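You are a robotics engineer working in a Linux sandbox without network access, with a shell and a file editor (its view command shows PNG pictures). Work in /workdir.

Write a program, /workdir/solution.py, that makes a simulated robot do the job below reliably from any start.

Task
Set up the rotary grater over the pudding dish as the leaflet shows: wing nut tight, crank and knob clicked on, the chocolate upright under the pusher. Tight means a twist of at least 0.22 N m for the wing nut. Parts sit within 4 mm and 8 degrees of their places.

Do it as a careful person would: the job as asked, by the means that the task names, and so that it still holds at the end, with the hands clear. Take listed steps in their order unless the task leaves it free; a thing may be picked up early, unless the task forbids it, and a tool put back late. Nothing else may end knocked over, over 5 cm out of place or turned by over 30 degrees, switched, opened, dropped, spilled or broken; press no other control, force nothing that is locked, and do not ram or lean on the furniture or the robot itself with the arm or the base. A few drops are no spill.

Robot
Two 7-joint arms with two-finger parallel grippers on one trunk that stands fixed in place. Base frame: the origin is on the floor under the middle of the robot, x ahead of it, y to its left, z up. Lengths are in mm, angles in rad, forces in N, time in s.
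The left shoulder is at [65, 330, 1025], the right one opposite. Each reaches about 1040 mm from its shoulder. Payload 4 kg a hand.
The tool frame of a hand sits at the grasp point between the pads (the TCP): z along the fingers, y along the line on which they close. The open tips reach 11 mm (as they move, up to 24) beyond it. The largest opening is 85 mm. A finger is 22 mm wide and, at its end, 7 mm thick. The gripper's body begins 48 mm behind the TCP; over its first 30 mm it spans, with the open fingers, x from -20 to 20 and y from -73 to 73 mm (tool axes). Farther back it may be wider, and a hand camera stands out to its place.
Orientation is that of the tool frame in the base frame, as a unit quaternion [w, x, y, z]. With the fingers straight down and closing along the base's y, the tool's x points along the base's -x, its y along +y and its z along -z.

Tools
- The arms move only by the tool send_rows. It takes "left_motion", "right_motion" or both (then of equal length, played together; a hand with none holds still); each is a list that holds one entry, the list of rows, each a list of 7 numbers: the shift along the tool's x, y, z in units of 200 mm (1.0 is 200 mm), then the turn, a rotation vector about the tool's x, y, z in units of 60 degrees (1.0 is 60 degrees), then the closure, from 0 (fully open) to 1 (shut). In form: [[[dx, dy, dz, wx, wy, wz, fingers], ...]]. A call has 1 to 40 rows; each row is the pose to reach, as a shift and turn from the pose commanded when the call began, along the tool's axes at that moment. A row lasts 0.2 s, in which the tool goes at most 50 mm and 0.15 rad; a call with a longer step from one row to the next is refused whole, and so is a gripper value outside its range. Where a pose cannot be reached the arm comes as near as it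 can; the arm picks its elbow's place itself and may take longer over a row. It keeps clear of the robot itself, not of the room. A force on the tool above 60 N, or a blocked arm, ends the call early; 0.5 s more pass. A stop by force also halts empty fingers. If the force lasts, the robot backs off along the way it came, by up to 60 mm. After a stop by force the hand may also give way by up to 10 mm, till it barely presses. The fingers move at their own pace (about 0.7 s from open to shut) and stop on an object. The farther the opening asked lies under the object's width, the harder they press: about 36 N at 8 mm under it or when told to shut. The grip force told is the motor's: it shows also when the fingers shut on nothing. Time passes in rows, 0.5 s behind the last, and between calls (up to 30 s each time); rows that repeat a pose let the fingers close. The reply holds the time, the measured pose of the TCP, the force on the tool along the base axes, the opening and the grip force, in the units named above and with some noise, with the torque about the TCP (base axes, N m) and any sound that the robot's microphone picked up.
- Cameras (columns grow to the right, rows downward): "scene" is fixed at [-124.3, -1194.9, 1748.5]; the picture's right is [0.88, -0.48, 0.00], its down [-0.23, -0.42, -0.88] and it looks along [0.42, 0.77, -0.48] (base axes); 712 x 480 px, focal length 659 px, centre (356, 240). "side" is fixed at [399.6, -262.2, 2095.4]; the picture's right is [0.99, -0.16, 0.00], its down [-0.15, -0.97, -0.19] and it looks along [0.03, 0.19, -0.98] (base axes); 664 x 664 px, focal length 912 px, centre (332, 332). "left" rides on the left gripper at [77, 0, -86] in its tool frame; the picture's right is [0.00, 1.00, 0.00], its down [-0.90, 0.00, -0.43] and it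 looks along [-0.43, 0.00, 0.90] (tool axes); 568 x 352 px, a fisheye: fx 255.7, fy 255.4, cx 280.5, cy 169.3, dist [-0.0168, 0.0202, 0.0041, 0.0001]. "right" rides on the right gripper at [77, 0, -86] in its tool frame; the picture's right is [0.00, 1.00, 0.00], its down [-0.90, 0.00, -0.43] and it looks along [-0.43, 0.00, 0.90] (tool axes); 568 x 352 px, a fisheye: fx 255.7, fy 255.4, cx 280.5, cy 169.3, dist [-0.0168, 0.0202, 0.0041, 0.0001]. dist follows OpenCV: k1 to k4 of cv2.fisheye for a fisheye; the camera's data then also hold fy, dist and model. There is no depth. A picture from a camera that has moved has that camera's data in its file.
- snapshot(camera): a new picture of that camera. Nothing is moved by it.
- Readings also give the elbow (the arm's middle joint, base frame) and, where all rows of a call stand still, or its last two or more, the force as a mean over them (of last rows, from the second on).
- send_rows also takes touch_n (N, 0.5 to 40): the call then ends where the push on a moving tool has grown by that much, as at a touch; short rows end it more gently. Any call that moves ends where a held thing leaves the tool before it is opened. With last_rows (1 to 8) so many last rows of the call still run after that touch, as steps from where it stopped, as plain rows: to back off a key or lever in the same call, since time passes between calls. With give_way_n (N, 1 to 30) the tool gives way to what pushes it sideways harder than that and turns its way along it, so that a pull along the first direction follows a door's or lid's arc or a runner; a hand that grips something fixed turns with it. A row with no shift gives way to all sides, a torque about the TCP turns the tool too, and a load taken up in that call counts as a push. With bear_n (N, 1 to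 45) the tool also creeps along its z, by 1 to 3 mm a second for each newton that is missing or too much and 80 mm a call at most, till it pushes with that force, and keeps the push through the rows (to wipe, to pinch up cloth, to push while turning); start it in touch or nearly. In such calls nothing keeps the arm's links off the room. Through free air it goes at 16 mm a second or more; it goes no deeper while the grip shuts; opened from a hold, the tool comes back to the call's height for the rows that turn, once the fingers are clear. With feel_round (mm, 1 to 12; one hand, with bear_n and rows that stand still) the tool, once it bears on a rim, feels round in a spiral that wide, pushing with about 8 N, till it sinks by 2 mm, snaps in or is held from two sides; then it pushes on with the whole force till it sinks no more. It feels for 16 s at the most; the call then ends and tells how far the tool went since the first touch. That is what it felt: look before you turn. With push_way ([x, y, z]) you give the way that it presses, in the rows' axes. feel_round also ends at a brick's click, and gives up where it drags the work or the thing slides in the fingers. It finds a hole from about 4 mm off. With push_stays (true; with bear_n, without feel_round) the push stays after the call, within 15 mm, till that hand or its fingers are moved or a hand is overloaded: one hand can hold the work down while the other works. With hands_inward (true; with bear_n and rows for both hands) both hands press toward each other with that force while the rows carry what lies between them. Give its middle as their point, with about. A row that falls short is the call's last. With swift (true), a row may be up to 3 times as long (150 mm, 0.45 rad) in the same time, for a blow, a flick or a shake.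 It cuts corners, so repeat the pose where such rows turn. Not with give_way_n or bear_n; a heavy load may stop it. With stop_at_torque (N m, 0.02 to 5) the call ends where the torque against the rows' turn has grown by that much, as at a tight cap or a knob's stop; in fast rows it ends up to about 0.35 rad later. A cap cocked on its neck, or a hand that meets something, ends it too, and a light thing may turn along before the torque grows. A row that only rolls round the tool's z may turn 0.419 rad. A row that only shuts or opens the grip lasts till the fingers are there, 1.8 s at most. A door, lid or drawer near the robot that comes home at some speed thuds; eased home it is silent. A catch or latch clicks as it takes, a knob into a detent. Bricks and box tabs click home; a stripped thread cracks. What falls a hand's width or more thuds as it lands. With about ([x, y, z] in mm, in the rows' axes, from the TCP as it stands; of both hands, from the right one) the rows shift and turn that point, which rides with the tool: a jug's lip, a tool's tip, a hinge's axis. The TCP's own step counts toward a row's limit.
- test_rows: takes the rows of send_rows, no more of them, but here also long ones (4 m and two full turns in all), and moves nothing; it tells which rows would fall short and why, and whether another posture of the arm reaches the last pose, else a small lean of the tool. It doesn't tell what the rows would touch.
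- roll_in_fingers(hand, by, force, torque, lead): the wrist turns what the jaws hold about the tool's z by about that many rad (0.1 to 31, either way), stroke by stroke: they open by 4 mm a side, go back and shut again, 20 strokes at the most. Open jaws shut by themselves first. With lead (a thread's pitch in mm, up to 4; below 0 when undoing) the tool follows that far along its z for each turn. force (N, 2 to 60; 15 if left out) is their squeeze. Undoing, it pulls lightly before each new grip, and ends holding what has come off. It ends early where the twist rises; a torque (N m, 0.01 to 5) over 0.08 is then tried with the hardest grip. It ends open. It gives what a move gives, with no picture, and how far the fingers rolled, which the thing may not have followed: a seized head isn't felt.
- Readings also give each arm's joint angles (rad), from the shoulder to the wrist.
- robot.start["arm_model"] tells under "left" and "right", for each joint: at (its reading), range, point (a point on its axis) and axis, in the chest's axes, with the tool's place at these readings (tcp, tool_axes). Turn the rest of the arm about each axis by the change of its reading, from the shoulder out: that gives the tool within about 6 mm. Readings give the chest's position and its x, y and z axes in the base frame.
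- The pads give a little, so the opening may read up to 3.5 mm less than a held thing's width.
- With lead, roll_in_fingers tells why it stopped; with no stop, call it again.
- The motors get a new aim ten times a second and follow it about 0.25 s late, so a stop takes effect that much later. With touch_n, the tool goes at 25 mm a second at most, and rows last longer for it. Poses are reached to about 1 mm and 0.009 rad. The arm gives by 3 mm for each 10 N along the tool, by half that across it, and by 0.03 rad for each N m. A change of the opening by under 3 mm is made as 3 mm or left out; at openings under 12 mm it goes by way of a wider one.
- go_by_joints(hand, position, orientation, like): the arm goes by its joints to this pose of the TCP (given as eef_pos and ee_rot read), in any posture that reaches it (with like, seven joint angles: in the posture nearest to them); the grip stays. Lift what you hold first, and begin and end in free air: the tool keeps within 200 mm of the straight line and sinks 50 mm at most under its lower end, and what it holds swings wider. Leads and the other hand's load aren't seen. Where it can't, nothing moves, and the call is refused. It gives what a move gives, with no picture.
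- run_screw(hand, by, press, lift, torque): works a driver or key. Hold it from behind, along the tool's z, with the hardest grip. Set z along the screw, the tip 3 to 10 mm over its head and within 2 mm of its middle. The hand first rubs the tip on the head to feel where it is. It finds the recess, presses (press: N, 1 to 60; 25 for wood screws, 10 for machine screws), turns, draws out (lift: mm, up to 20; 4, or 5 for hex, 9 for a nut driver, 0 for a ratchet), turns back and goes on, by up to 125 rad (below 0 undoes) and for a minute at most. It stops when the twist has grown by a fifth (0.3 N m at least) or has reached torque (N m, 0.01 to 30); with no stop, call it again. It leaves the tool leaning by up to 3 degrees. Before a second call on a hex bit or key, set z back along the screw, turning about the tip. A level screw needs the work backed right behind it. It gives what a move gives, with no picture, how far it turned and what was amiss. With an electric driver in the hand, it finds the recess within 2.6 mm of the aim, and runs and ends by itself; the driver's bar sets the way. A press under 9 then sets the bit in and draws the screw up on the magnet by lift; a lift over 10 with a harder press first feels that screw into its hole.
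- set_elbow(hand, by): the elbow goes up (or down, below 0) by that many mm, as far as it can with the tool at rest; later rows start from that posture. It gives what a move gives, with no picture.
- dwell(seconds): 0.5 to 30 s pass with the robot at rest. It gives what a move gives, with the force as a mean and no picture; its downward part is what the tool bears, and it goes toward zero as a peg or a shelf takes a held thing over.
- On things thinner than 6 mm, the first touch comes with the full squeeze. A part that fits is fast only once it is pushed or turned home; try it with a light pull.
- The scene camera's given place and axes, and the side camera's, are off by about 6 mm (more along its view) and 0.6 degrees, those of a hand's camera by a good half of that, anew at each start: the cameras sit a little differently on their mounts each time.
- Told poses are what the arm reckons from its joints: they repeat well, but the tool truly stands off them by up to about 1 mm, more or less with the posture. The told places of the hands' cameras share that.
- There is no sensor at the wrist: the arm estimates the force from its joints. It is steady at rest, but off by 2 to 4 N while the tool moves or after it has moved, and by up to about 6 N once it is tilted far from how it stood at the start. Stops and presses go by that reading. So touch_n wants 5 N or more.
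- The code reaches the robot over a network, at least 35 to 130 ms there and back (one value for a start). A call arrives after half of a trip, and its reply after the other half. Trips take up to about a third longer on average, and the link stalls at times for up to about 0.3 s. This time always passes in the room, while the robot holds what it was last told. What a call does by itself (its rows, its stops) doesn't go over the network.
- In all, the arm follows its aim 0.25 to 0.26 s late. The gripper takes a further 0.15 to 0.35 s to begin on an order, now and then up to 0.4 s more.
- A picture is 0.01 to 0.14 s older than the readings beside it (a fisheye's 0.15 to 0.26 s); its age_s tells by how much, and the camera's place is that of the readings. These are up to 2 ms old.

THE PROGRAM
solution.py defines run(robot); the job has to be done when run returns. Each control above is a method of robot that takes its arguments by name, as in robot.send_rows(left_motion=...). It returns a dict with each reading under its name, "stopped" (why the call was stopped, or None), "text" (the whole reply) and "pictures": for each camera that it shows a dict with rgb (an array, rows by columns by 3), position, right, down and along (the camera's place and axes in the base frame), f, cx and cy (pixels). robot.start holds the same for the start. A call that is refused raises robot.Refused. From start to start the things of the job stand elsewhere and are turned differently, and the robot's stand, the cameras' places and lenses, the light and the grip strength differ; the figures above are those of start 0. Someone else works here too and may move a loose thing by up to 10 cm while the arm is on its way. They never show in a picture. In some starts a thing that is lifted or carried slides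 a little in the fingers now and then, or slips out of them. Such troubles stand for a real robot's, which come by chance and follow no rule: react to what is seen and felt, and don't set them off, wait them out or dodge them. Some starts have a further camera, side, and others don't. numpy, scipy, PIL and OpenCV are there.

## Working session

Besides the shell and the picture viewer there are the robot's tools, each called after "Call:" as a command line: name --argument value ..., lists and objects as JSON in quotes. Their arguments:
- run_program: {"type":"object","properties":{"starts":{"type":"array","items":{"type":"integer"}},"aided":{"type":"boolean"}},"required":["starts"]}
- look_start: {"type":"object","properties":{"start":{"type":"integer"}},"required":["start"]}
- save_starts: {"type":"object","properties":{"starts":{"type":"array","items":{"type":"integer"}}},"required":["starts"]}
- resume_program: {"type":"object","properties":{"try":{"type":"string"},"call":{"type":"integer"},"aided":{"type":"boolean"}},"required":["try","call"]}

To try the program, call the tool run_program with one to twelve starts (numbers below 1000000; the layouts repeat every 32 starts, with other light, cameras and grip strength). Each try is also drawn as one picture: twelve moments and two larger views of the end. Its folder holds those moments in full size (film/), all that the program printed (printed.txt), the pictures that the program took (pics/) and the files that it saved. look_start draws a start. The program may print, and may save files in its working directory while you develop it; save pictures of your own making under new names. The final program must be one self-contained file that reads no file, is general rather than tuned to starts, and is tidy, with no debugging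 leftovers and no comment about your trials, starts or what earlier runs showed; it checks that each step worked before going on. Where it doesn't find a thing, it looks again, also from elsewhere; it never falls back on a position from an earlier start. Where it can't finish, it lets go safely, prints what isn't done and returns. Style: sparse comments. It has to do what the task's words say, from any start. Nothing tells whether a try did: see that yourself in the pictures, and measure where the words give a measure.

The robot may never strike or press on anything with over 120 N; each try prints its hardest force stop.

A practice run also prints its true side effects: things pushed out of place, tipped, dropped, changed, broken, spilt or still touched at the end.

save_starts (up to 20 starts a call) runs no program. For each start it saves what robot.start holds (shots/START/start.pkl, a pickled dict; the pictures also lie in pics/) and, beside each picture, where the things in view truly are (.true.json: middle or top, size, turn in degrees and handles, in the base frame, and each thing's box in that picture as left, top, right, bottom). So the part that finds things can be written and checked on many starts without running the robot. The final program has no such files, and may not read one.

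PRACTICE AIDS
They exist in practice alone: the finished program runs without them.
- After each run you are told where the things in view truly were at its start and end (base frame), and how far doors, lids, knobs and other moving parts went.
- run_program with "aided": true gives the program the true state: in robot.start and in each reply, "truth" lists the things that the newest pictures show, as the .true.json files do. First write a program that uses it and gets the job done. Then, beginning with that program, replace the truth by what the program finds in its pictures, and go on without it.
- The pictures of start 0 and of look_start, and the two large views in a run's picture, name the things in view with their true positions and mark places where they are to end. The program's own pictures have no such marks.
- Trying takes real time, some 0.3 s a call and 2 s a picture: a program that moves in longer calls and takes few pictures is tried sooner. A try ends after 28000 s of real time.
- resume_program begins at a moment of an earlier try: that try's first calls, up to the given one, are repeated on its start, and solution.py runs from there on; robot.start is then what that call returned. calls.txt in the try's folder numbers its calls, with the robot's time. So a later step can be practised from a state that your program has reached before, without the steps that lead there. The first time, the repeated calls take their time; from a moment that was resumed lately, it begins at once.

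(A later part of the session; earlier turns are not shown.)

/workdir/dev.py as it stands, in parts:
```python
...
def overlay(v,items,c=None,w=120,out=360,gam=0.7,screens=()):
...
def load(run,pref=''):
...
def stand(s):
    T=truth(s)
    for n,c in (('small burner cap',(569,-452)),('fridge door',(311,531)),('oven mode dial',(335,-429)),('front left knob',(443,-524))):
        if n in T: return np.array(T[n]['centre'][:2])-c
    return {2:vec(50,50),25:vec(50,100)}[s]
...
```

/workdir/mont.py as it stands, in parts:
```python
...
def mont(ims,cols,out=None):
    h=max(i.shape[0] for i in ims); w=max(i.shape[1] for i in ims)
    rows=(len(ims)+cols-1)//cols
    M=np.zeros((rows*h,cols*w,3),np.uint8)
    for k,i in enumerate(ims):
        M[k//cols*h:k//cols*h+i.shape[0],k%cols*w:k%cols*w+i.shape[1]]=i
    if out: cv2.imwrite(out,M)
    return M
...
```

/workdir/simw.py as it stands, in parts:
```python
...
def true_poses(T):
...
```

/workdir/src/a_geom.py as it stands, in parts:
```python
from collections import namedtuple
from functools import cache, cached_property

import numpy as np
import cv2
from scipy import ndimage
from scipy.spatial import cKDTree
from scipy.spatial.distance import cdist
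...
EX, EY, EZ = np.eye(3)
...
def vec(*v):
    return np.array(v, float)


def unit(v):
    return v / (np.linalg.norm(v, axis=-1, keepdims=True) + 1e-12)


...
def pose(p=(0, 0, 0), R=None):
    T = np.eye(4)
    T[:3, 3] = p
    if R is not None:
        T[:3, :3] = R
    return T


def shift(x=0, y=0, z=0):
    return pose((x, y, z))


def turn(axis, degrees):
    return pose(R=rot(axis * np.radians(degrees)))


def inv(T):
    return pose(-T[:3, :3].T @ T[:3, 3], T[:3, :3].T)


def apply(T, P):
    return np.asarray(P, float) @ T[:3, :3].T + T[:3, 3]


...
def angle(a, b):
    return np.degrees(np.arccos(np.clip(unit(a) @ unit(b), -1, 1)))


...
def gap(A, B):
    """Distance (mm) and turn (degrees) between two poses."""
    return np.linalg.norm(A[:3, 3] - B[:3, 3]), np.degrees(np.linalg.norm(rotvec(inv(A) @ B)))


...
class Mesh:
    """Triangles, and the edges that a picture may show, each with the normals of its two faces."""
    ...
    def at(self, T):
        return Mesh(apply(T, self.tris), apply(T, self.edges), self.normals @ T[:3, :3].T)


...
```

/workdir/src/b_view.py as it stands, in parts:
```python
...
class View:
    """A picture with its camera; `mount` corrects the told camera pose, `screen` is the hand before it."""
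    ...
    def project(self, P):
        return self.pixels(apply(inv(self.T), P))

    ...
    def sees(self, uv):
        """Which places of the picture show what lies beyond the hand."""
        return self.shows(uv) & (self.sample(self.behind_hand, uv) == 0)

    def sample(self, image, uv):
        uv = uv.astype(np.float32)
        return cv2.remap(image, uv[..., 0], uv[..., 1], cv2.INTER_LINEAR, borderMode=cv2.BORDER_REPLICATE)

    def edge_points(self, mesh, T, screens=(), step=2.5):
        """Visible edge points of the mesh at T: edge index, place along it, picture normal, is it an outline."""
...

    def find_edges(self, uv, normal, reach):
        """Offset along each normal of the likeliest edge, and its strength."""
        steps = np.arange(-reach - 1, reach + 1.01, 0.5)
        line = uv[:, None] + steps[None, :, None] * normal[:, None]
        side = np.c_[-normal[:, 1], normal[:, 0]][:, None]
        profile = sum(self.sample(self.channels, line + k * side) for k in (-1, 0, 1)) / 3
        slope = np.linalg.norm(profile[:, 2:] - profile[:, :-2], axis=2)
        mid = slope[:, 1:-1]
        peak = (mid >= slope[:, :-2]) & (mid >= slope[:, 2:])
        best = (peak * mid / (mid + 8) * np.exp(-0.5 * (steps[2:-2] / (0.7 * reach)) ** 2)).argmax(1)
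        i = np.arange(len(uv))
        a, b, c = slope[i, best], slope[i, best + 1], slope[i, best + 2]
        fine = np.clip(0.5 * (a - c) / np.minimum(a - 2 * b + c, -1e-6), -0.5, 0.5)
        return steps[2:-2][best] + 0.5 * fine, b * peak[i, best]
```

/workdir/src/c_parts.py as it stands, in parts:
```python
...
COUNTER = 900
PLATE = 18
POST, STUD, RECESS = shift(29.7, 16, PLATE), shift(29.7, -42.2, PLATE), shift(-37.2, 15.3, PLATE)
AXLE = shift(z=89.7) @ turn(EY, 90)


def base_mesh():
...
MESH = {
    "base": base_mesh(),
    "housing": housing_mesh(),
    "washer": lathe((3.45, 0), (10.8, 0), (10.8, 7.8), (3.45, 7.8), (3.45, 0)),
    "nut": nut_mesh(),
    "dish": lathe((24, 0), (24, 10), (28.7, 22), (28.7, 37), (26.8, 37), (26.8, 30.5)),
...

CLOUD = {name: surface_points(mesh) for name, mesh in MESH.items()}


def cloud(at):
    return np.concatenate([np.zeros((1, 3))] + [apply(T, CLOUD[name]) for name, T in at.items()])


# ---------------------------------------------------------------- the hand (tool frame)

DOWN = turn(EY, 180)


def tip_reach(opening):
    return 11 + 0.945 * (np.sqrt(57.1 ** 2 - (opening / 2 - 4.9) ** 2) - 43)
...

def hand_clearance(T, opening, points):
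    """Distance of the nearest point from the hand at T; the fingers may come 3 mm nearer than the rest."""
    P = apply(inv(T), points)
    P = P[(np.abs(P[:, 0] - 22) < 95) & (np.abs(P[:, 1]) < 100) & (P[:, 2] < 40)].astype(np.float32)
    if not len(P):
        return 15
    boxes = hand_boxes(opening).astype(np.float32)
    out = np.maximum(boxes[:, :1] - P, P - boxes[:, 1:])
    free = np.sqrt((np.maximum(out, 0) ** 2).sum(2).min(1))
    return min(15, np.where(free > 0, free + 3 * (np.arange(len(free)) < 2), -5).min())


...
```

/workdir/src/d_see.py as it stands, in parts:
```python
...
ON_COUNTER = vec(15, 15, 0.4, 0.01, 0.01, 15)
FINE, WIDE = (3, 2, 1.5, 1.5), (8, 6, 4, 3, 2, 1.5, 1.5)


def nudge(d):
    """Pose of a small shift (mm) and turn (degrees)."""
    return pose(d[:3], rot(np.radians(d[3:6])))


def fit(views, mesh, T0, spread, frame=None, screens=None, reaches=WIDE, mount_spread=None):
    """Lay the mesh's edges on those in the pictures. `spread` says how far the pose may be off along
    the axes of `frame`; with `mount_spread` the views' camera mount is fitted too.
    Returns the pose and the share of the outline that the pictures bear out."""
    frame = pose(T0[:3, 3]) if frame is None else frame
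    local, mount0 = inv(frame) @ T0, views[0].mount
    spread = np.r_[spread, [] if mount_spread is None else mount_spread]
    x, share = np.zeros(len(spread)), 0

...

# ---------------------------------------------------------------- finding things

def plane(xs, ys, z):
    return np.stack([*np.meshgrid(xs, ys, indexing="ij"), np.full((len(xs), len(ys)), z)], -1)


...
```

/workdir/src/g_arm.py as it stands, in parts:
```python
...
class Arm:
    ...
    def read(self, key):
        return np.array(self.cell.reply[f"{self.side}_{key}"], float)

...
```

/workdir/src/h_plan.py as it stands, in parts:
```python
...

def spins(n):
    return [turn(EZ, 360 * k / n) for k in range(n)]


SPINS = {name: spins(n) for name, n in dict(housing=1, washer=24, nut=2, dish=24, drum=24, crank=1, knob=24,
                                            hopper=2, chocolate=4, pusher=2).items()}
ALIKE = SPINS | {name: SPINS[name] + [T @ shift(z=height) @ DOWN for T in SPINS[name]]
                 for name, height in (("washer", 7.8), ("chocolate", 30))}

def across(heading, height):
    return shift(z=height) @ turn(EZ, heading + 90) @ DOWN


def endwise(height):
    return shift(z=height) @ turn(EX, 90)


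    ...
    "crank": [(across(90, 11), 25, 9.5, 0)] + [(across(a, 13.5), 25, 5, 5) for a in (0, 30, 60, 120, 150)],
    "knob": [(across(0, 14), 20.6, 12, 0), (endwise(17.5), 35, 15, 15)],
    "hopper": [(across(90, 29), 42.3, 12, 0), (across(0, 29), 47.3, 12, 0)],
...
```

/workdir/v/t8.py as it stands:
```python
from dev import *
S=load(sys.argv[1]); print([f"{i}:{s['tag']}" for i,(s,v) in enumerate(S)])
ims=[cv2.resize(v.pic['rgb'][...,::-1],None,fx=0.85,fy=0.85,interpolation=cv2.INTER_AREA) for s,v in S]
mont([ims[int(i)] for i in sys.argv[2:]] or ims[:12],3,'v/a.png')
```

View /workdir/start0/pics/000_side.png

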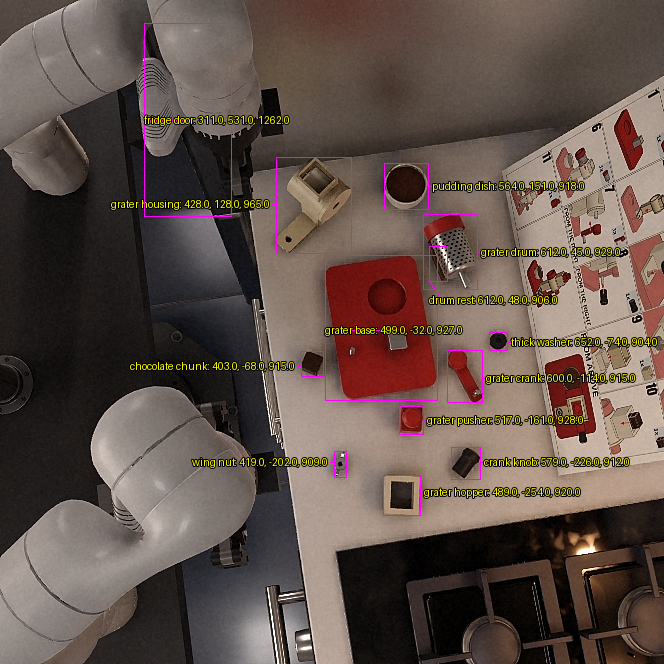

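```bash
cd /workdir; ls runs/029_start18; cat runs/029_start18/printed.txt | tail -20; tail -12 runs/029_start18/calls.txt | cut -c1-400; ./py v/t8.py 29:6 0 1 2 3 4 5 6 7 8; cat mont.py
```

```text
calls.txt
film
film.png
pics
printed.txt
shots.pkl
solution.py
    c.look_at(a,vec(*b),yaw,down,290); print(a.side,a.T[:3,3],a.T[:3,2],a.T[:3,0],round(time.time()-t),c.reply['clock'])
    ~~~~~~~~~^^^^^^^^^^^^^^^^^^^^^^^^
  File "solution.py", line 1067, in look_at
    self.travel(arm, T, posture)
    ~~~~~~~~~~~^^^^^^^^^^^^^^^^^
  File "solution.py", line 1040, in travel
    arm.hop(q)
    ~~~~~~~^^^
  File "solution.py", line 773, in hop
    return self.hop(q, T, splits - 1)
           ~~~~~~~~^^^^^^^^^^^^^^^^^^
  File "solution.py", line 772, in hop
    self.hop(self.q + 0.45 * (q - self.q), None, splits - 1)
    ~~~~~~~~^^^^^^^^^^^^^^^^^^^^^^^^^^^^^^^^^^^^^^^^^^^^^^^^
  File "solution.py", line 773, in hop
    return self.hop(q, T, splits - 1)
           ~~~~~~~~^^^^^^^^^^^^^^^^^^
  File "solution.py", line 771, in hop
    raise Trouble(f"the {self.side} arm refused a move") from None
<run_path>.Trouble: the right arm refused a move
12 34.1 s go_by_joints
13 34.3 s snapshot
14 36.7 s go_by_joints
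15 36.9 s snapshot
16 39.1 s go_by_joints
17 41.3 s go_by_joints
18 41.4 s snapshot
19 44.4 s go_by_joints
20 46.4 s go_by_joints
21 48.5 s go_by_joints
22 50.5 s go_by_joints
23 51.9 s go_by_joints
['0:s', '1:s', '2:s', '3:s', '4:s', '5:s', '6:s', '7:s', '8:s', '9:s', '10:s', '11:s']
import sys,cv2,numpy as np
def mont(ims,cols,out=None):
    h=max(i.shape[0] for i in ims); w=max(i.shape[1] for i in ims)
    rows=(len(ims)+cols-1)//cols
    M=np.zeros((rows*h,cols*w,3),np.uint8)
    for k,i in enumerate(ims):
        M[k//cols*h:k//cols*h+i.shape[0],k%cols*w:k%cols*w+i.shape[1]]=i
    if out: cv2.imwrite(out,M)
    return M
if __name__=='__main__':
    out=sys.argv[1]; cols=int(sys.argv[2]); sc=float(sys.argv[3])
    mont([cv2.resize(cv2.imread(f),None,fx=sc,fy=sc,interpolation=cv2.INTER_CUBIC if sc>1 else cv2.INTER_AREA) for f in sys.argv[4:]],cols,out)
```

View /workdir/v/a.png

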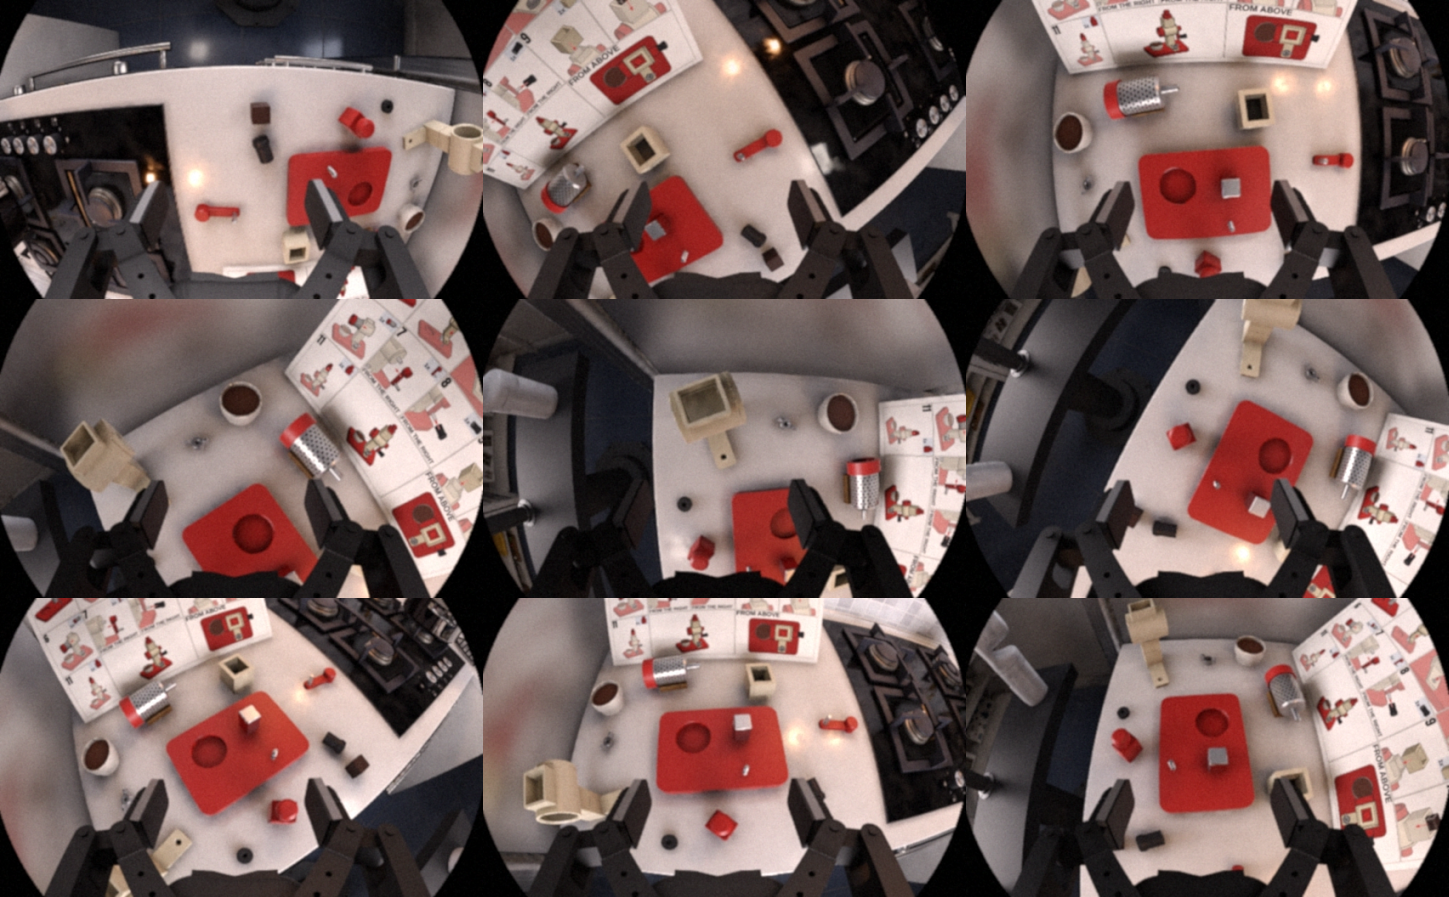

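```bash
cd /workdir
python - <<'E'
import re
s=open('src/a_geom.py').read()
s=s.replace("from scipy.spatial import cKDTree","from scipy.spatial import ConvexHull, cKDTree")
open('src/a_geom.py','w').write(s)

# symmetric sets move to c_parts
h=open('src/h_plan.py').read()
a=h.index('def spins(n)'); b=h.index('def across(')
sym=h[a:b]; h=h[:a]+h[b:]
h=h.replace('''"knob": [(across(0, 14), 20.6, 12, 0), (endwise(17.5), 35, 15, 15)],''','''"knob": [(across(0, 26), 24.6, 8, 0), (endwise(17.5), 35, 15, 15)],''')
open('src/h_plan.py','w').write(h)
c=open('src/c_parts.py').read()
c=c.replace('''

# ---------------------------------------------------------------- the hand (tool frame)

DOWN = turn(EY, 180)
''','''

# ---------------------------------------------------------------- the hand (tool frame)

EYE = shift(76.7, 0, -86) @ turn(EY, -25.5) @ turn(EZ, 90)
''')
c=c.replace("AXLE = shift(z=89.7) @ turn(EY, 90)\n","AXLE = shift(z=89.7) @ turn(EY, 90)\nDOWN = turn(EY, 180)\n")
c=c.replace('''def cloud(at):''','''CENTRE = {name: P.mean(0) for name, P in CLOUD.items()}
RADIUS = {name: np.linalg.norm(P - CENTRE[name], axis=1).max() for name, P in CLOUD.items()}


'''+sym+'''@cache
def rests(name):
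    """The poses in which a part can lie on a flat top, with its centre above the origin; the usual one first."""
    faces = ConvexHull(MESH[name].tris.reshape(-1, 3)).equations
    heights = -(faces[:, :3] @ CENTRE[name] + faces[:, 3])
    feet = CENTRE[name] + heights[:, None] * faces[:, :3]
    stable = (feet @ faces[:, :3].T + faces[:, 3]).max(1) < 0.1
    found = [(EX, 29)] if name == "drum" else [(-EZ, CENTRE[name][2])]
    for down, height in zip(faces[stable, :3], heights[stable]) if name in ALIKE else ():
        if all(angle(down, S[:3, :3] @ d) > 14 or abs(height - h) > 2.5 for d, h in found for S in ALIKE[name]):
            found.append((down, height))
    return [shift(z=h) @ pose(R=Rotation.align_vectors([-EZ], [d])[0].as_matrix()) @ pose(-CENTRE[name]) for d, h in found]


def cloud(at):''')
c=c.replace("for name, mesh in MESH.items()}\n\n\nCENTRE","for name, mesh in MESH.items()}\nCENTRE")
c=c.replace('''def hand_clearance(T''','''def finger_mesh():
    """The edges of the fully open fingers that the hand's camera shows best."""
    a, b, c, d = vec(11, 49.04, 7.06), vec(11, 44.16, 6.5), vec(11, 41.11, 6.88), vec(-11, 42.82, 10.46)
    e, f, g = vec(-11, 42.75, -29), vec(11, 44.11, -27.09), vec(11, 49.77, -27.17)
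    spans = [(a, c, 0.12, 0.88)] * 4 + [(c, d, 0.12, 0.85), (f, g, 0.1, 0.9)] * 2 + [(d, e, 0.1, 0.6), (b, f, 0.05, 0.9), (a, g, 0.03, 0.25)]
    edges = np.array([[p + s0 * (q - p), p + s1 * (q - p)] for p, q, s0, s1 in spans])
    edges = np.r_[edges, edges * vec(1, -1, 1)]
    return Mesh(np.zeros((0, 3, 3)), edges, np.tile([EX, -EX], (len(edges), 1, 1)))


def hand_clearance(T''')
open('src/c_parts.py','w').write(c)

d=open('src/d_see.py').read()
a=d.index('def fit('); b=d.index('# ---------------------------------------------------------------- finding things')
d=d[:a]+'''def fit(views, mesh, T0, spread, frame=None, screens=None, reaches=WIDE):
    """Lay the mesh's edges on those in the pictures. `spread` says how far the pose may be off along
    the axes of `frame`. Returns the pose, the share of the outline that the pictures bear out, and its length."""
    frame = pose(T0[:3, 3]) if frame is None else frame
    local, x = inv(frame) @ T0, np.zeros(6)

    def place(x):
        return frame @ nudge(x) @ local

    for reach in reaches:
        T, seen = place(x), []
        for i, view in enumerate(views):
            idx, s, normal, outline = view.edge_points(mesh, T, screens[i] if screens else ())
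            if len(idx):
                P = mesh.edges[idx, 0] * (1 - s) + mesh.edges[idx, 1] * s
                uv = view.project(apply(T, P))
                offset, strength = view.find_edges(uv, normal, reach)
                seen.append((view, P, normal, uv + offset[:, None] * normal, strength, outline))
        if sum(s[5].sum() for s in seen) < 8:
            return Match(T0, 0, 0)

        def residual(x):
            T = place(x)
            return np.concatenate([((view.project(apply(T, P)) - goal) * normal).sum(1) for view, P, normal, goal, *_ in seen])

        strength, outline = (np.concatenate([s[k] for s in seen]) for k in (4, 5))
        r = residual(x)
        J = np.stack([(residual(x + 0.01 * e) - r) / 0.01 for e in np.eye(6)], 1)
        trust = strength ** 2 / (strength ** 2 + 25) * np.where(outline, 1, 0.5)
        step = np.zeros(6)
        for _ in range(6):
            w = trust / (1 + ((r + J @ step) / (0.45 * reach)) ** 2) ** 2
            step = -np.linalg.solve(J.T @ (J * w[:, None]) + np.diag(2 / spread ** 2), J.T @ (w * r) + 2 * x / spread ** 2)
        x = x + step
    borne_out = (np.abs(r + J @ step) < 1) & (strength > 2.5)
    return Match(place(x), np.average(borne_out, weights=np.where(outline, 1, 0.3)), outline.sum())


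def camera_mount(pictures):
    """How a hand's camera truly sits, from pictures of its open fingers; None if they don't show well."""
    views, mesh = [View(pic) for pic in pictures], finger_mesh()
    for view in views:
        view.told = EYE
    best = Match(None, 0, 0)
    for x, y, z in [(0, 0, 0), *product((-3, 3), (0, -3, 3), (0, -6, 6))]:
        best = max(best, fit(views, mesh, shift(x, y, z), vec(5, 5, 5, 0.25, 0.25, 0.25)), key=share)
        if best.share > 0.93:
            break
    return inv(EYE) @ inv(best.pose) @ EYE if best.share > 0.75 else None


'''+d[b:]
d=d.replace('''FINE, WIDE = (3, 2, 1.5, 1.5), (8, 6, 4, 3, 2, 1.5, 1.5)
''','''FINE, WIDE = (3, 2, 1.5, 1.5), (8, 6, 4, 3, 2, 1.5, 1.5)
Match = namedtuple("Match", "pose share length")


def share(match):
    return match.share
''')
d+='''

@cache
def level_edges(name, k):
    """Points and directions of the level edges that a part in its k-th rest shows from above."""
    mesh, T, edges = MESH[name], rests(name)[k], []
    for S in spins(4):
        C = S @ turn(EX, 22) @ turn(EZ, 20) @ shift(z=1000) @ DOWN
        view = View(dict(rgb=np.full((300, 300, 3), 99), position=C[:3, 3], right=C[:3, 0], down=C[:3, 1], along=C[:3, 2],
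                         f=1000, cx=150, cy=150))
        idx, s, _, _ = view.edge_points(mesh, T, step=1.5)
        a, b = apply(T, mesh.edges[idx, 0]), apply(T, mesh.edges[idx, 1])
        edges.append(np.c_[a + s * (b - a), unit(b - a)])
    edges = np.concatenate(edges)
    edges = np.random.default_rng(0).permutation(edges[np.abs(edges[:, 5]) < 0.4])[:130]
    return edges[:, :3], np.degrees(np.arctan2(edges[:, 4], edges[:, 3]))


class Scan:
    """For each place above the counter and each of eight directions: how well the views agree on a level edge there."""

    def __init__(self, views, low, high):
        self.xs, self.ys = np.arange(low[0], high[0], 2), np.arange(low[1], high[1], 2)
        turns = np.exp(-2j * np.pi * np.arange(8) / 8).astype(np.complex64)[:, None, None]
        self.votes = []
        for z in range(0, 153, 4):
            P, total, count = plane(self.xs, self.ys, COUNTER + z).astype(np.float32), 0, 0.7
            for view in views:
                uv = view.project(P)
                seen, flat = view.sees(uv), view.sample(view.channels, uv)
                slope = cv2.Sobel(flat, -1, 0, 1) + 1j * cv2.Sobel(flat, -1, 1, 0)
                total = total - seen * (slope ** 2).sum(2) / ((np.abs(slope) ** 2).sum(2) + 600)
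                count = count + seen
            self.votes.append(np.pad((100 * (turns * total).real / count).astype(np.int8), ((0, 0), (60, 60), (60, 60))))

    def guesses(self, name, k, height):
        """(score, pose) wherever the part might lie in its k-th rest on a top so high."""
        P, directions = level_edges(name, k)
        rest, (n, m), found = rests(name)[k], (len(self.xs), len(self.ys)), []
        period = 360 / (len(SPINS.get(name, "1")) if abs(rest[2, 2]) > 0.99 else 1)
        for yaw in np.arange(0, period, max(2, 170 / RADIUS[name])):
            A = shift(z=height) @ turn(EZ, yaw)
            cells = np.round(apply(A, P) / vec(2, 2, 4)).astype(int) + (60, 60, 0)
            score = np.zeros((n, m), np.int16)
            for (i, j, z), way in zip(cells, np.round((directions + yaw) / 22.5).astype(int) % 8):
                score += self.votes[z][way, i:i + n, j:j + m]
            for _ in range(4):
                i, j = np.unravel_index(score.argmax(), score.shape)
                found.append((score[i, j] / len(P) / 100, shift(self.xs[i], self.ys[j], COUNTER) @ A @ rest))
                score[max(i - 6, 0):i + 7, max(j - 6, 0):j + 7] = 0
        return found


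def centre(name, T):
    return apply(T, CENTRE[name])


def apart(name, A, B):
    """Distance (mm) and turn (degrees) between two poses of a part, its like sides aside."""
    return np.linalg.norm(centre(name, A) - centre(name, B)), min(gap(A @ S, B)[1] for S in ALIKE.get(name, [np.eye(4)]))


def right_colour(views, name, T):
    samples = [np.zeros((0, 3))]
    for view in views:
        uv = view.project(apply(T, CLOUD[name][::3]))[None]
        seen = view.sees(uv)
        r, g, _ = view.sample(view.rgb, uv)[seen].T
        samples.append(np.c_[(r - g) / (r + g + 1), view.sample(view.channels, uv)[seen][:, :2]])
    samples = np.concatenate(samples)
    if not len(samples):
        return False
    red, light, _ = np.median(samples, 0)
    if name in ("base", "crank", "pusher"):
        return red > 0.2
    return red < 0.27 and (light < 68 if name in ("washer", "knob", "chocolate") else light > 35 or name == "dish")


def overlap(name, T, at):
    """Does the part at T stand where one of the others is?"""
    P = apply(T, CLOUD[name])
    for other, A in at.items():
        if other != name and np.linalg.norm(centre(name, T) - centre(other, A)) < RADIUS[name] + RADIUS[other]:
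            if (cKDTree(apply(A, CLOUD[other])).query(P)[0] < 3.5).mean() > 0.45:
                return True
    return False


def screens(views, name, T, at):
    """For each view, the triangles of whatever may hide the part."""
    found = []
    for view in views:
        eye = view.T[:3, 3]
        sight = centre(name, T) - eye
        found.append([view.screen])
        for other, A in at.items():
            d = centre(other, A) - eye
            along = np.clip(d @ sight / (sight @ sight), 0, 1)
            if other != name and np.linalg.norm(d - along * sight) < RADIUS[other] + along * RADIUS[name]:
                found[-1].append(apply(A, MESH[other].tris))
    return found


def refit(views, name, T, at, spread=ON_COUNTER, reaches=FINE):
    return fit(views, MESH[name], T, spread, pose(centre(name, T)), screens(views, name, T, at), reaches)


def search(scan, views, name, at, usual):
    """The best match for a part among the things `at` their poses; unless `usual`, it may have toppled or lie on the base."""
    ways = [(k, 0) for k in range(len(rests(name)))]
    if usual:
        ways = ways[:None if name == "knob" else 1]
    elif "base" in at:
        ways += [(k, PLATE) for k, _ in ways]
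    guesses = sorted((g for way in ways for g in scan.guesses(name, *way)), key=lambda g: -g[0])
    tried, matches = [], [Match(None, 0, 0)]
    for score, T in guesses:
        if len(matches) > (4 if usual else 8) or score < 0.1:
            break
        if any(far < 7 and turned < 25 for far, turned in (apart(name, T, A) for A in tried)):
            continue
        tried.append(T)
        if right_colour(views, name, T) and not overlap(name, T, at):
            matches.append(refit(views, name, T, at))
    return max(matches, key=share)
'''
open('src/d_see.py','w').write(d)
s=open('src/a_geom.py').read()
s=s.replace("from functools import cache, cached_property\n","from functools import cache, cached_property\nfrom itertools import product\n")
open('src/a_geom.py','w').write(s)
E
cat > v/d1.py <<'E'
from simw import *
for n in MESH: print(n,[(T[2,:3].round(2).tolist(),round(centre(n,T)[2],1)) for T in rests(n)])
ORDER=['base','housing','drum','dish','hopper','crank','pusher','chocolate','knob','washer','nut']
for k in map(int,sys.argv[1:]):
    S=load(f'29:{k}'); tr=true_poses({t['name']:t for s,v in S for t in s['truth']})
    vs=[v for s,v in S[:6]]; t=time.time()
    m=camera_mount([v.pic for v in vs]); t1=time.time()
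    for v in vs: v.mount=m
    c=vec(396,-312)+stand(k)
    scan=Scan(vs,c+(-60,-10),c+(310,535)); t2=time.time(); at={}; out=[]
    for n in ORDER:
        r=search(scan,vs,n,at,True)
        if r.pose is None: out.append(n+' NONE'); continue
        at[n]=r.pose; f,a=apart(n,r.pose,tr[n]); out.append(f'{n[:4]} {r.share:.2f} {f:.0f}/{a:.0f}'+('***' if f>4 or a>12 else ''))
    print(k,f'{t1-t:.0f} {t2-t1:.0f} {time.time()-t2:.0f}s',' | '.join(out),flush=True)
E
./py v/d1.py 0 2 6 9 11 13 18 23 26 28 29 3
```

```text
base [([0.0, 0.0, 1.0], np.float64(11.7))]
housing [([0.0, 0.0, 1.0], np.float64(73.0)), ([-0.65, 0.72, -0.22], np.float64(41.5)), ([0.0, 0.92, -0.4], np.float64(35.4)), ([-0.0, 0.0, -1.0], np.float64(57.0)), ([0.0, -0.99, 0.13], np.float64(29.5)), ([1.0, 0.0, 0.0], np.float64(30.9)), ([-1.0, 0.0, 0.0], np.float64(29.8))]
washer [([0.0, 0.0, 1.0], np.float64(4.2)), ([-0.99, -0.13, 0.0], np.float64(10.7))]
nut [([0.0, 0.0, 1.0], np.float64(7.3)), ([-0.61, 0.51, 0.61], np.float64(10.8)), ([0.0, -0.76, -0.65], np.float64(8.6)), ([0.61, 0.41, 0.68], np.float64(10.8)), ([0.2, 0.98, 0.0], np.float64(8.0)), ([-0.2, 0.98, 0.0], np.float64(8.0)), ([-0.0, 0.0, -1.0], np.float64(11.4))]
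dish [([0.0, 0.0, 1.0], np.float64(18.8)), ([0.6, 0.78, 0.21], np.float64(27.2)), ([-0.0, 0.0, -1.0], np.float64(18.2))]
drum [([-1.0, 0.0, 0.0], np.float64(29.0)), ([-0.99, 0.13, 0.06], np.float64(25.0)), ([-0.0, 0.0, -1.0], np.float64(34.6)), ([0.0, 0.0, 1.0], np.float64(61.4))]
rest [([0.0, 0.0, 1.0], np.float64(6.7))]
crank [([0.0, 0.0, 1.0], np.float64(9.2)), ([-0.99, 0.0, -0.17], np.float64(38.5)), ([0.12, -0.46, -0.88], np.float64(16.2)), ([0.18, 0.08, -0.98], np.float64(15.4)), ([0.12, 0.46, -0.88], np.float64(16.3)), ([-0.09, 1.0, 0.0], np.float64(10.7)), ([-0.09, -1.0, 0.0], np.float64(10.5))]
knob [([0.0, 0.0, 1.0], np.float64(16.7)), ([0.99, 0.13, 0.07], np.float64(11.3)), ([-0.0, 0.0, -1.0], np.float64(18.3))]
hopper [([0.0, 0.0, 1.0], np.float64(19.8)), ([1.0, 0.0, 0.0], np.float64(23.6)), ([0.0, -1.0, 0.0], np.float64(21.1)), ([-0.0, 0.0, -1.0], np.float64(20.2))]
chocolate [([0.0, 0.0, 1.0], np.float64(16.1)), ([0.0, -1.0, 0.0], np.float64(11.1))]
pusher [([0.0, 0.0, 1.0], np.float64(27.3)), ([-1.0, 0.0, 0.0], np.float64(15.6)), ([0.0, -1.0, 0.0], np.float64(13.2)), ([-0.0, 0.0, -1.0], np.float64(28.7))]
0 0 1 3s base 0.80 1/0 | hous 0.88 2/0 | drum 0.79 1/1 | dish 0.73 1/3 | hopp 0.94 1/0 | cran 0.85 1/0 | push 0.75 1/0 | choc 0.84 2/0 | knob 0.84 1/8 | wash 0.88 1/0 | nut 0.76 2/2
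2 0 1 3s base 0.83 1/0 | hous 0.81 0/0 | drum 0.85 2/0 | dish 0.75 0/2 | hopp 0.93 2/0 | cran 0.72 1/0 | push 0.73 1/0 | choc 0.79 2/2 | knob 0.83 2/8 | wash 0.88 1/1 | nut 0.71 1/1
6 1 1 2s base 0.88 1/1 | hous 0.81 2/1 | drum 0.74 1/0 | dish 0.76 2/5 | hopp 0.88 0/0 | cran 0.86 1/1 | push 0.68 2/0 | choc 0.90 2/1 | knob 0.75 1/70*** | wash 0.86 2/7 | nut 0.66 2/1
9 0 1 2s base 0.89 1/0 | hous 0.89 0/1 | drum 0.84 1/0 | dish 0.82 1/6 | hopp 0.91 1/0 | cran 0.90 1/1 | push 0.78 1/1 | choc 0.91 0/1 | knob 0.86 1/4 | wash 0.90 1/3 | nut 0.89 1/0
11 0 2 2s base 0.77 0/0 | hous 0.75 2/0 | drum 0.35 6/13*** | dish 0.80 1/4 | hopp 0.91 1/0 | cran 0.88 1/0 | push 0.80 1/1 | choc 0.89 1/2 | knob 0.81 2/7 | wash 0.90 1/6 | nut 0.67 0/11
13 0 1 2s base 0.82 1/0 | hous 0.83 2/0 | drum 0.87 1/0 | dish 0.78 1/6 | hopp 0.94 1/1 | cran 0.89 1/0 | push 0.87 1/1 | choc 0.92 0/1 | knob 0.87 1/7 | wash 0.95 1/4 | nut 0.77 1/0
18 0 1 2s base 0.81 1/0 | hous 0.76 1/0 | drum 0.70 1/1 | dish 0.74 1/2 | hopp 0.83 1/1 | cran 0.86 0/1 | push 0.64 2/4 | choc 0.87 0/1 | knob 0.74 2/8 | wash 0.93 1/3 | nut 0.73 1/0
23 0 1 2s base 0.77 2/0 | hous 0.80 3/0 | drum 0.81 2/0 | dish 0.76 2/2 | hopp 0.93 2/0 | cran 0.88 1/1 | push 0.77 1/2 | choc 0.95 0/0 | knob 0.91 2/8 | wash 0.84 0/4 | nut 0.82 1/0
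26 0 1 2s base 0.87 1/0 | hous 0.85 1/0 | drum 0.84 1/1 | dish 0.83 1/6 | hopp 0.90 1/0 | cran 0.87 1/0 | push 0.87 1/0 | choc 0.94 1/1 | knob 0.92 2/7 | wash 1.00 1/2 | nut 0.69 1/10
28 0 1 3s base 0.89 1/0 | hous 0.78 1/0 | drum 0.64 1/1 | dish 0.69 1/5 | hopp 0.81 1/0 | cran 0.86 2/1 | push 0.71 1/0 | choc 0.89 1/0 | knob 0.76 2/73*** | wash 0.85 1/1 | nut 0.61 3/7
29 0 1 3s base 0.86 0/0 | hous 0.85 1/1 | drum 0.81 0/0 | dish 0.75 0/5 | hopp 0.91 1/1 | cran 0.90 1/0 | push 0.84 2/1 | choc 0.91 1/0 | knob 0.86 2/7 | wash 0.84 0/7 | nut 0.87 1/1
3 1 1 2s base 0.81 1/0 | hous 0.83 1/0 | drum 0.58 4/1 | dish 0.82 1/0 | hopp 0.91 1/0 | cran 0.84 1/0 | push 0.80 1/2 | choc 0.94 1/0 | knob 0.79 1/7 | wash 0.93 1/2 | nut 0.82 1/0
```

```bash
cd /workdir; cat > v/d2.py <<'E'
from simw import *
ims=[]
for k,n in ((11,'drum'),(3,'drum'),(6,'knob')):
    S=load(f'29:{k}'); tr=true_poses({t['name']:t for s,v in S for t in s['truth']})
    vs=[v for s,v in S[:6]]
    m=camera_mount([v.pic for v in vs])
    for v in vs: v.mount=m
    c=vec(396,-312)+stand(k)
    scan=Scan(vs,c+(-60,-10),c+(310,535))
    r=search(scan,vs,n,{},True)
    print(k,r.share,centre(n,r.pose),centre(n,tr[n]),[t for s,v in S for t in s['truth'] if n in t['name']][:2], refit(vs,n,tr[n],{}).share)
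    print([(round(g[0],2),np.round(apart(n,g[1],tr[n])).tolist()) for g in sorted(scan.guesses(n,0,0),key=lambda g:-g[0])[:8]])
    near=sorted(vs,key=lambda v:np.linalg.norm(v.T[:3,3]-r.pose[:3,3]))[:4]
    ims+=[overlay(v,[(MESH[n],r.pose)],w=130 if n=='drum' else 70,out=300) for v in near]
mont(ims,4,'v/a.png')
E
./py v/d2.py
```

```text
11 0.34828326180257513 [653.44  55.94 928.99] [650.47  51.09 928.99] [{'name': 'grater drum', 'centre': [658.0, 40.0, 929.0], 'size': [53.0, 53.0, 96.0], 'yaw': -64.0, 'tilt': 90, 'foot_top_z': [902.0, 955.0]}, {'name': 'grater drum', 'centre': [658.0, 40.0, 929.0], 'size': [53.0, 53.0, 96.0], 'yaw': -64.0, 'tilt': 90, 'foot_top_z': [902.0, 955.0]}] 0.7837655016910935
[(np.float64(0.39), [3.0, 0.0]), (np.float64(0.36), [3.0, 3.0]), (np.float64(0.35), [1.0, 3.0]), (np.float64(0.35), [3.0, 6.0]), (np.float64(0.33), [5.0, 9.0]), (np.float64(0.32), [1.0, 5.0]), (np.float64(0.31), [3.0, 8.0]), (np.float64(0.29), [3.0, 11.0])]
3 0.5815715995213403 [700.19 156.79 928.87] [703.96 156.41 928.99] [{'name': 'grater drum', 'centre': [704.0, 143.0, 929.0], 'size': [53.0, 53.0, 96.0], 'yaw': -98.0, 'tilt': 90, 'foot_top_z': [902.0, 955.0]}, {'name': 'grater drum', 'centre': [704.0, 143.0, 929.0], 'size': [53.0, 53.0, 96.0], 'yaw': -98.0, 'tilt': 90, 'foot_top_z': [902.0, 955.0]}] 0.8498396150761829
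[(np.float64(0.46), [5.0, 1.0]), (np.float64(0.46), [4.0, 2.0]), (np.float64(0.44), [4.0, 7.0]), (np.float64(0.44), [4.0, 4.0]), (np.float64(0.41), [0.0, 4.0]), (np.float64(0.4), [3.0, 9.0]), (np.float64(0.39), [3.0, 7.0]), (np.float64(0.37), [2.0, 10.0])]
6 0.7537796976241901 [559.47 -74.18 911.2 ] [560.09 -74.18 911.93] [{'name': 'crank knob', 'centre': [560.0, -75.0, 912.0], 'size': [25.0, 25.0, 36.0], 'yaw': 90.0, 'tilt': 86, 'foot_top_z': [896.0, 927.0]}, {'name': 'front left knob', 'centre': [543.0, -424.0, 921.0], 'handles': [[543.0, -424.0, 924.0]], 'moves': 'turns', 'axis': [0.0, 0.0, 1.0], 'pivot': [543.0, -424.0, 906.0], 'now': 0.0, 'shut_open': [0.0, 160.0]}] 0.2642967542503864
[(np.float64(0.39), [136.0, 86.0]), (np.float64(0.38), [136.0, 86.0]), (np.float64(0.37), [97.0, 86.0]), (np.float64(0.36), [97.0, 86.0]), (np.float64(0.36), [55.0, 86.0]), (np.float64(0.33), [55.0, 86.0]), (np.float64(0.3), [132.0, 86.0]), (np.float64(0.3), [132.0, 86.0])]
```

View /workdir/v/a.png

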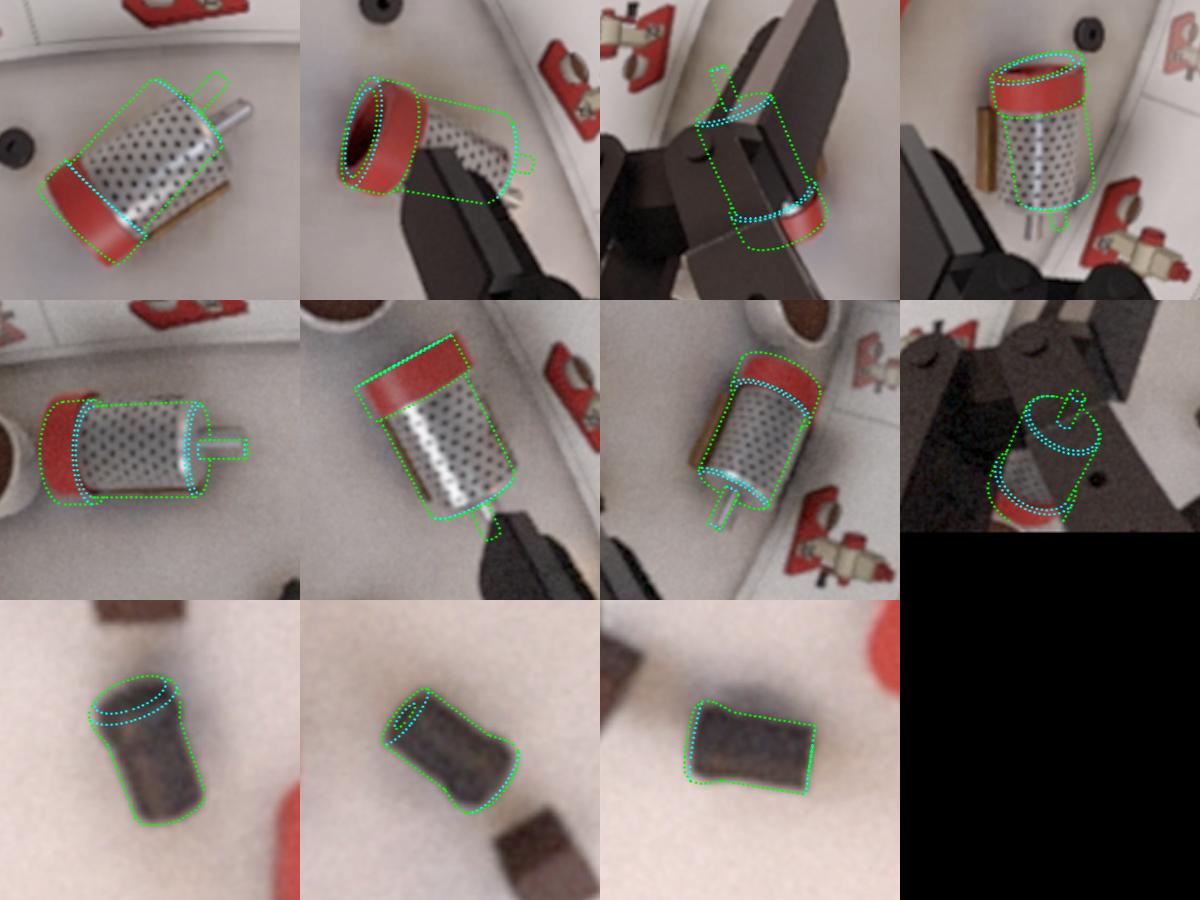

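```bash
cd /workdir; python - <<'E'
s=open('src/b_view.py').read()
s=s.replace('''    def find_edges(self, uv, normal, reach):
        """Offset along each normal of the likeliest edge, and its strength."""''','''    def find_edges(self, uv, normal, reach, span):
        """Offset along each normal of the likeliest edge, looking `span` pixels to both sides, and its strength."""''')
s=s.replace('''        side = np.c_[-normal[:, 1], normal[:, 0]][:, None]
        profile = sum(self.sample(self.channels, line + k * side) for k in (-1, 0, 1)) / 3
''','''        side = (np.c_[-normal[:, 1], normal[:, 0]] * span[:, None])[:, None]
        profile = sum(self.sample(self.channels, line + k * side) for k in np.linspace(-1, 1, 5)) / 5
''')
open('src/b_view.py','w').write(s)
d=open('src/d_see.py').read()
d=d.replace('''                offset, strength = view.find_edges(uv, normal, reach)
''','''                to_end = np.linalg.norm(view.project(apply(T, mesh.edges[idx])) - uv[:, None], axis=2).min(1)
                offset, strength = view.find_edges(uv, normal, reach, np.clip(to_end, 1, 5))
''')
d=d.replace('''def search(scan''','''def polish(views, name, match, at, spread=ON_COUNTER):
    """The best of several fits that begin round the match."""
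    middle = pose(centre(name, match.pose))
    for d in np.diag([2.5, 2.5, 0, 0, 0, 6])[[0, 1, 5]]:
        for sign in (1, -1):
            if match.share < 0.9:
                match = max(match, refit(views, name, middle @ nudge(sign * d) @ inv(middle) @ match.pose, at, spread), key=share)
    return match


def search(scan''')
d=d.replace('''    return max(matches, key=share)
''','''    return polish(views, name, max(matches, key=share), at) if len(matches) > 1 else matches[0]
''')
open('src/d_see.py','w').write(d)
E
./py v/d1.py 0 2 6 9 11 13 18 23 26 28 29 3 | tail -12
```

```text
0 0 1 5s base 0.79 1/0 | hous 0.89 2/0 | drum 0.82 1/0 | dish 0.73 1/3 | hopp 0.95 1/0 | cran 0.86 1/0 | push 0.76 1/2 | choc 0.90 2/0 | knob 0.86 1/7 | wash 0.90 1/5 | nut 0.77 2/2
2 0 2 5s base 0.85 2/0 | hous 0.81 0/0 | drum 0.85 2/0 | dish 0.79 1/0 | hopp 0.93 2/0 | cran 0.88 2/1 | push 0.75 2/0 | choc 0.83 2/1 | knob 0.83 2/8 | wash 0.93 1/2 | nut 0.75 1/1
6 0 1 5s base 0.88 2/0 | hous 0.79 2/1 | drum 0.78 2/0 | dish 0.78 2/2 | hopp 0.88 0/0 | cran 0.87 1/1 | push 0.70 2/1 | choc 0.90 2/1 | knob 0.79 1/70*** | wash 0.90 2/6 | nut 0.68 2/0
9 0 1 4s base 0.89 1/0 | hous 0.89 1/1 | drum 0.84 1/0 | dish 0.83 1/0 | hopp 0.91 0/0 | cran 0.90 1/0 | push 0.77 1/1 | choc 0.90 1/1 | knob 0.87 1/4 | wash 0.90 0/4 | nut 0.88 1/0
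11 0 1 5s base 0.78 0/0 | hous 0.75 2/0 | drum 0.77 1/1 | dish 0.82 1/7 | hopp 0.91 1/0 | cran 0.86 1/0 | push 0.79 1/2 | choc 0.90 1/0 | knob 0.83 2/7 | wash 0.90 1/6 | nut 0.67 0/11
13 0 1 5s base 0.82 1/0 | hous 0.86 2/0 | drum 0.88 1/0 | dish 0.80 1/6 | hopp 0.94 1/1 | cran 0.89 1/0 | push 0.89 1/1 | choc 0.91 0/1 | knob 0.88 1/7 | wash 0.95 1/4 | nut 0.79 1/0
18 0 2 5s base 0.82 1/0 | hous 0.78 1/0 | drum 0.71 1/1 | dish 0.74 1/3 | hopp 0.84 1/1 | cran 0.87 1/1 | push 0.64 2/4 | choc 0.87 0/1 | knob 0.78 1/170*** | wash 0.95 1/3 | nut 0.74 1/0
23 0 2 5s base 0.77 2/0 | hous 0.79 3/0 | drum 0.82 2/0 | dish 0.77 2/3 | hopp 0.92 2/0 | cran 0.87 1/1 | push 0.81 1/2 | choc 0.95 0/1 | knob 0.89 2/8 | wash 0.89 0/6 | nut 0.82 1/0
26 0 2 5s base 0.89 1/0 | hous 0.88 1/0 | drum 0.84 1/0 | dish 0.85 1/3 | hopp 0.91 1/0 | cran 0.86 1/0 | push 0.85 1/2 | choc 0.94 1/1 | knob 0.92 2/7 | wash 1.00 1/2 | nut 0.82 1/0
28 0 2 6s base 0.89 1/0 | hous 0.79 1/0 | drum 0.76 1/0 | dish 0.71 1/5 | hopp 0.93 1/0 | cran 0.89 2/1 | push 0.74 1/0 | choc 0.90 1/1 | knob 0.78 2/74*** | wash 0.87 1/0 | nut 0.72 1/2
29 0 2 6s base 0.86 0/0 | hous 0.85 1/1 | drum 0.81 1/1 | dish 0.79 1/4 | hopp 0.92 1/1 | cran 0.91 1/0 | push 0.85 2/1 | choc 0.92 1/0 | knob 0.87 2/7 | wash 0.85 0/3 | nut 0.89 1/1
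3 0 2 6s base 0.79 1/0 | hous 0.85 1/0 | drum 0.83 1/0 | dish 0.85 1/6 | hopp 0.90 1/0 | cran 0.84 1/0 | push 0.79 1/2 | choc 0.92 1/0 | knob 0.84 144/38*** | wash 0.93 1/2 | nut 0.84 1/0
```

```bash
cd /workdir; cat > v/d2.py <<'E'
from simw import *
ims=[]
for k,n in ((3,'knob'),(18,'knob')):
    S=load(f'29:{k}'); tr=true_poses({t['name']:t for s,v in S for t in s['truth']})
    vs=[v for s,v in S[:6]]
    m=camera_mount([v.pic for v in vs])
    for v in vs: v.mount=m
    c=vec(396,-312)+stand(k)
    scan=Scan(vs,c+(-60,-10),c+(310,535))
    at={q:T for q,T in tr.items() if q not in('knob','washer','nut')}
    r=search(scan,vs,n,at,True)
    print(k,r.share,r.length,centre(n,r.pose),centre(n,tr[n]), refit(vs,n,tr[n],at)[1:])
    near=sorted(vs,key=lambda v:np.linalg.norm(v.T[:3,3]-r.pose[:3,3]))[:4]
    ims+=[overlay(v,[(MESH[n],r.pose)],w=70,out=300) for v in near]
mont(ims,4,'v/a.png')
E
./py v/d2.py
```

```text
3 1.0 13 [712.65 180.12 911.31] [618.41  75.57 911.93] (np.float64(0.8103106411103767), np.int64(133))
18 0.7779605263157895 106 [ 636.68 -225.38  911.38] [ 636.19 -224.86  911.93] (np.float64(0.7019064124783362), np.int64(101))
```

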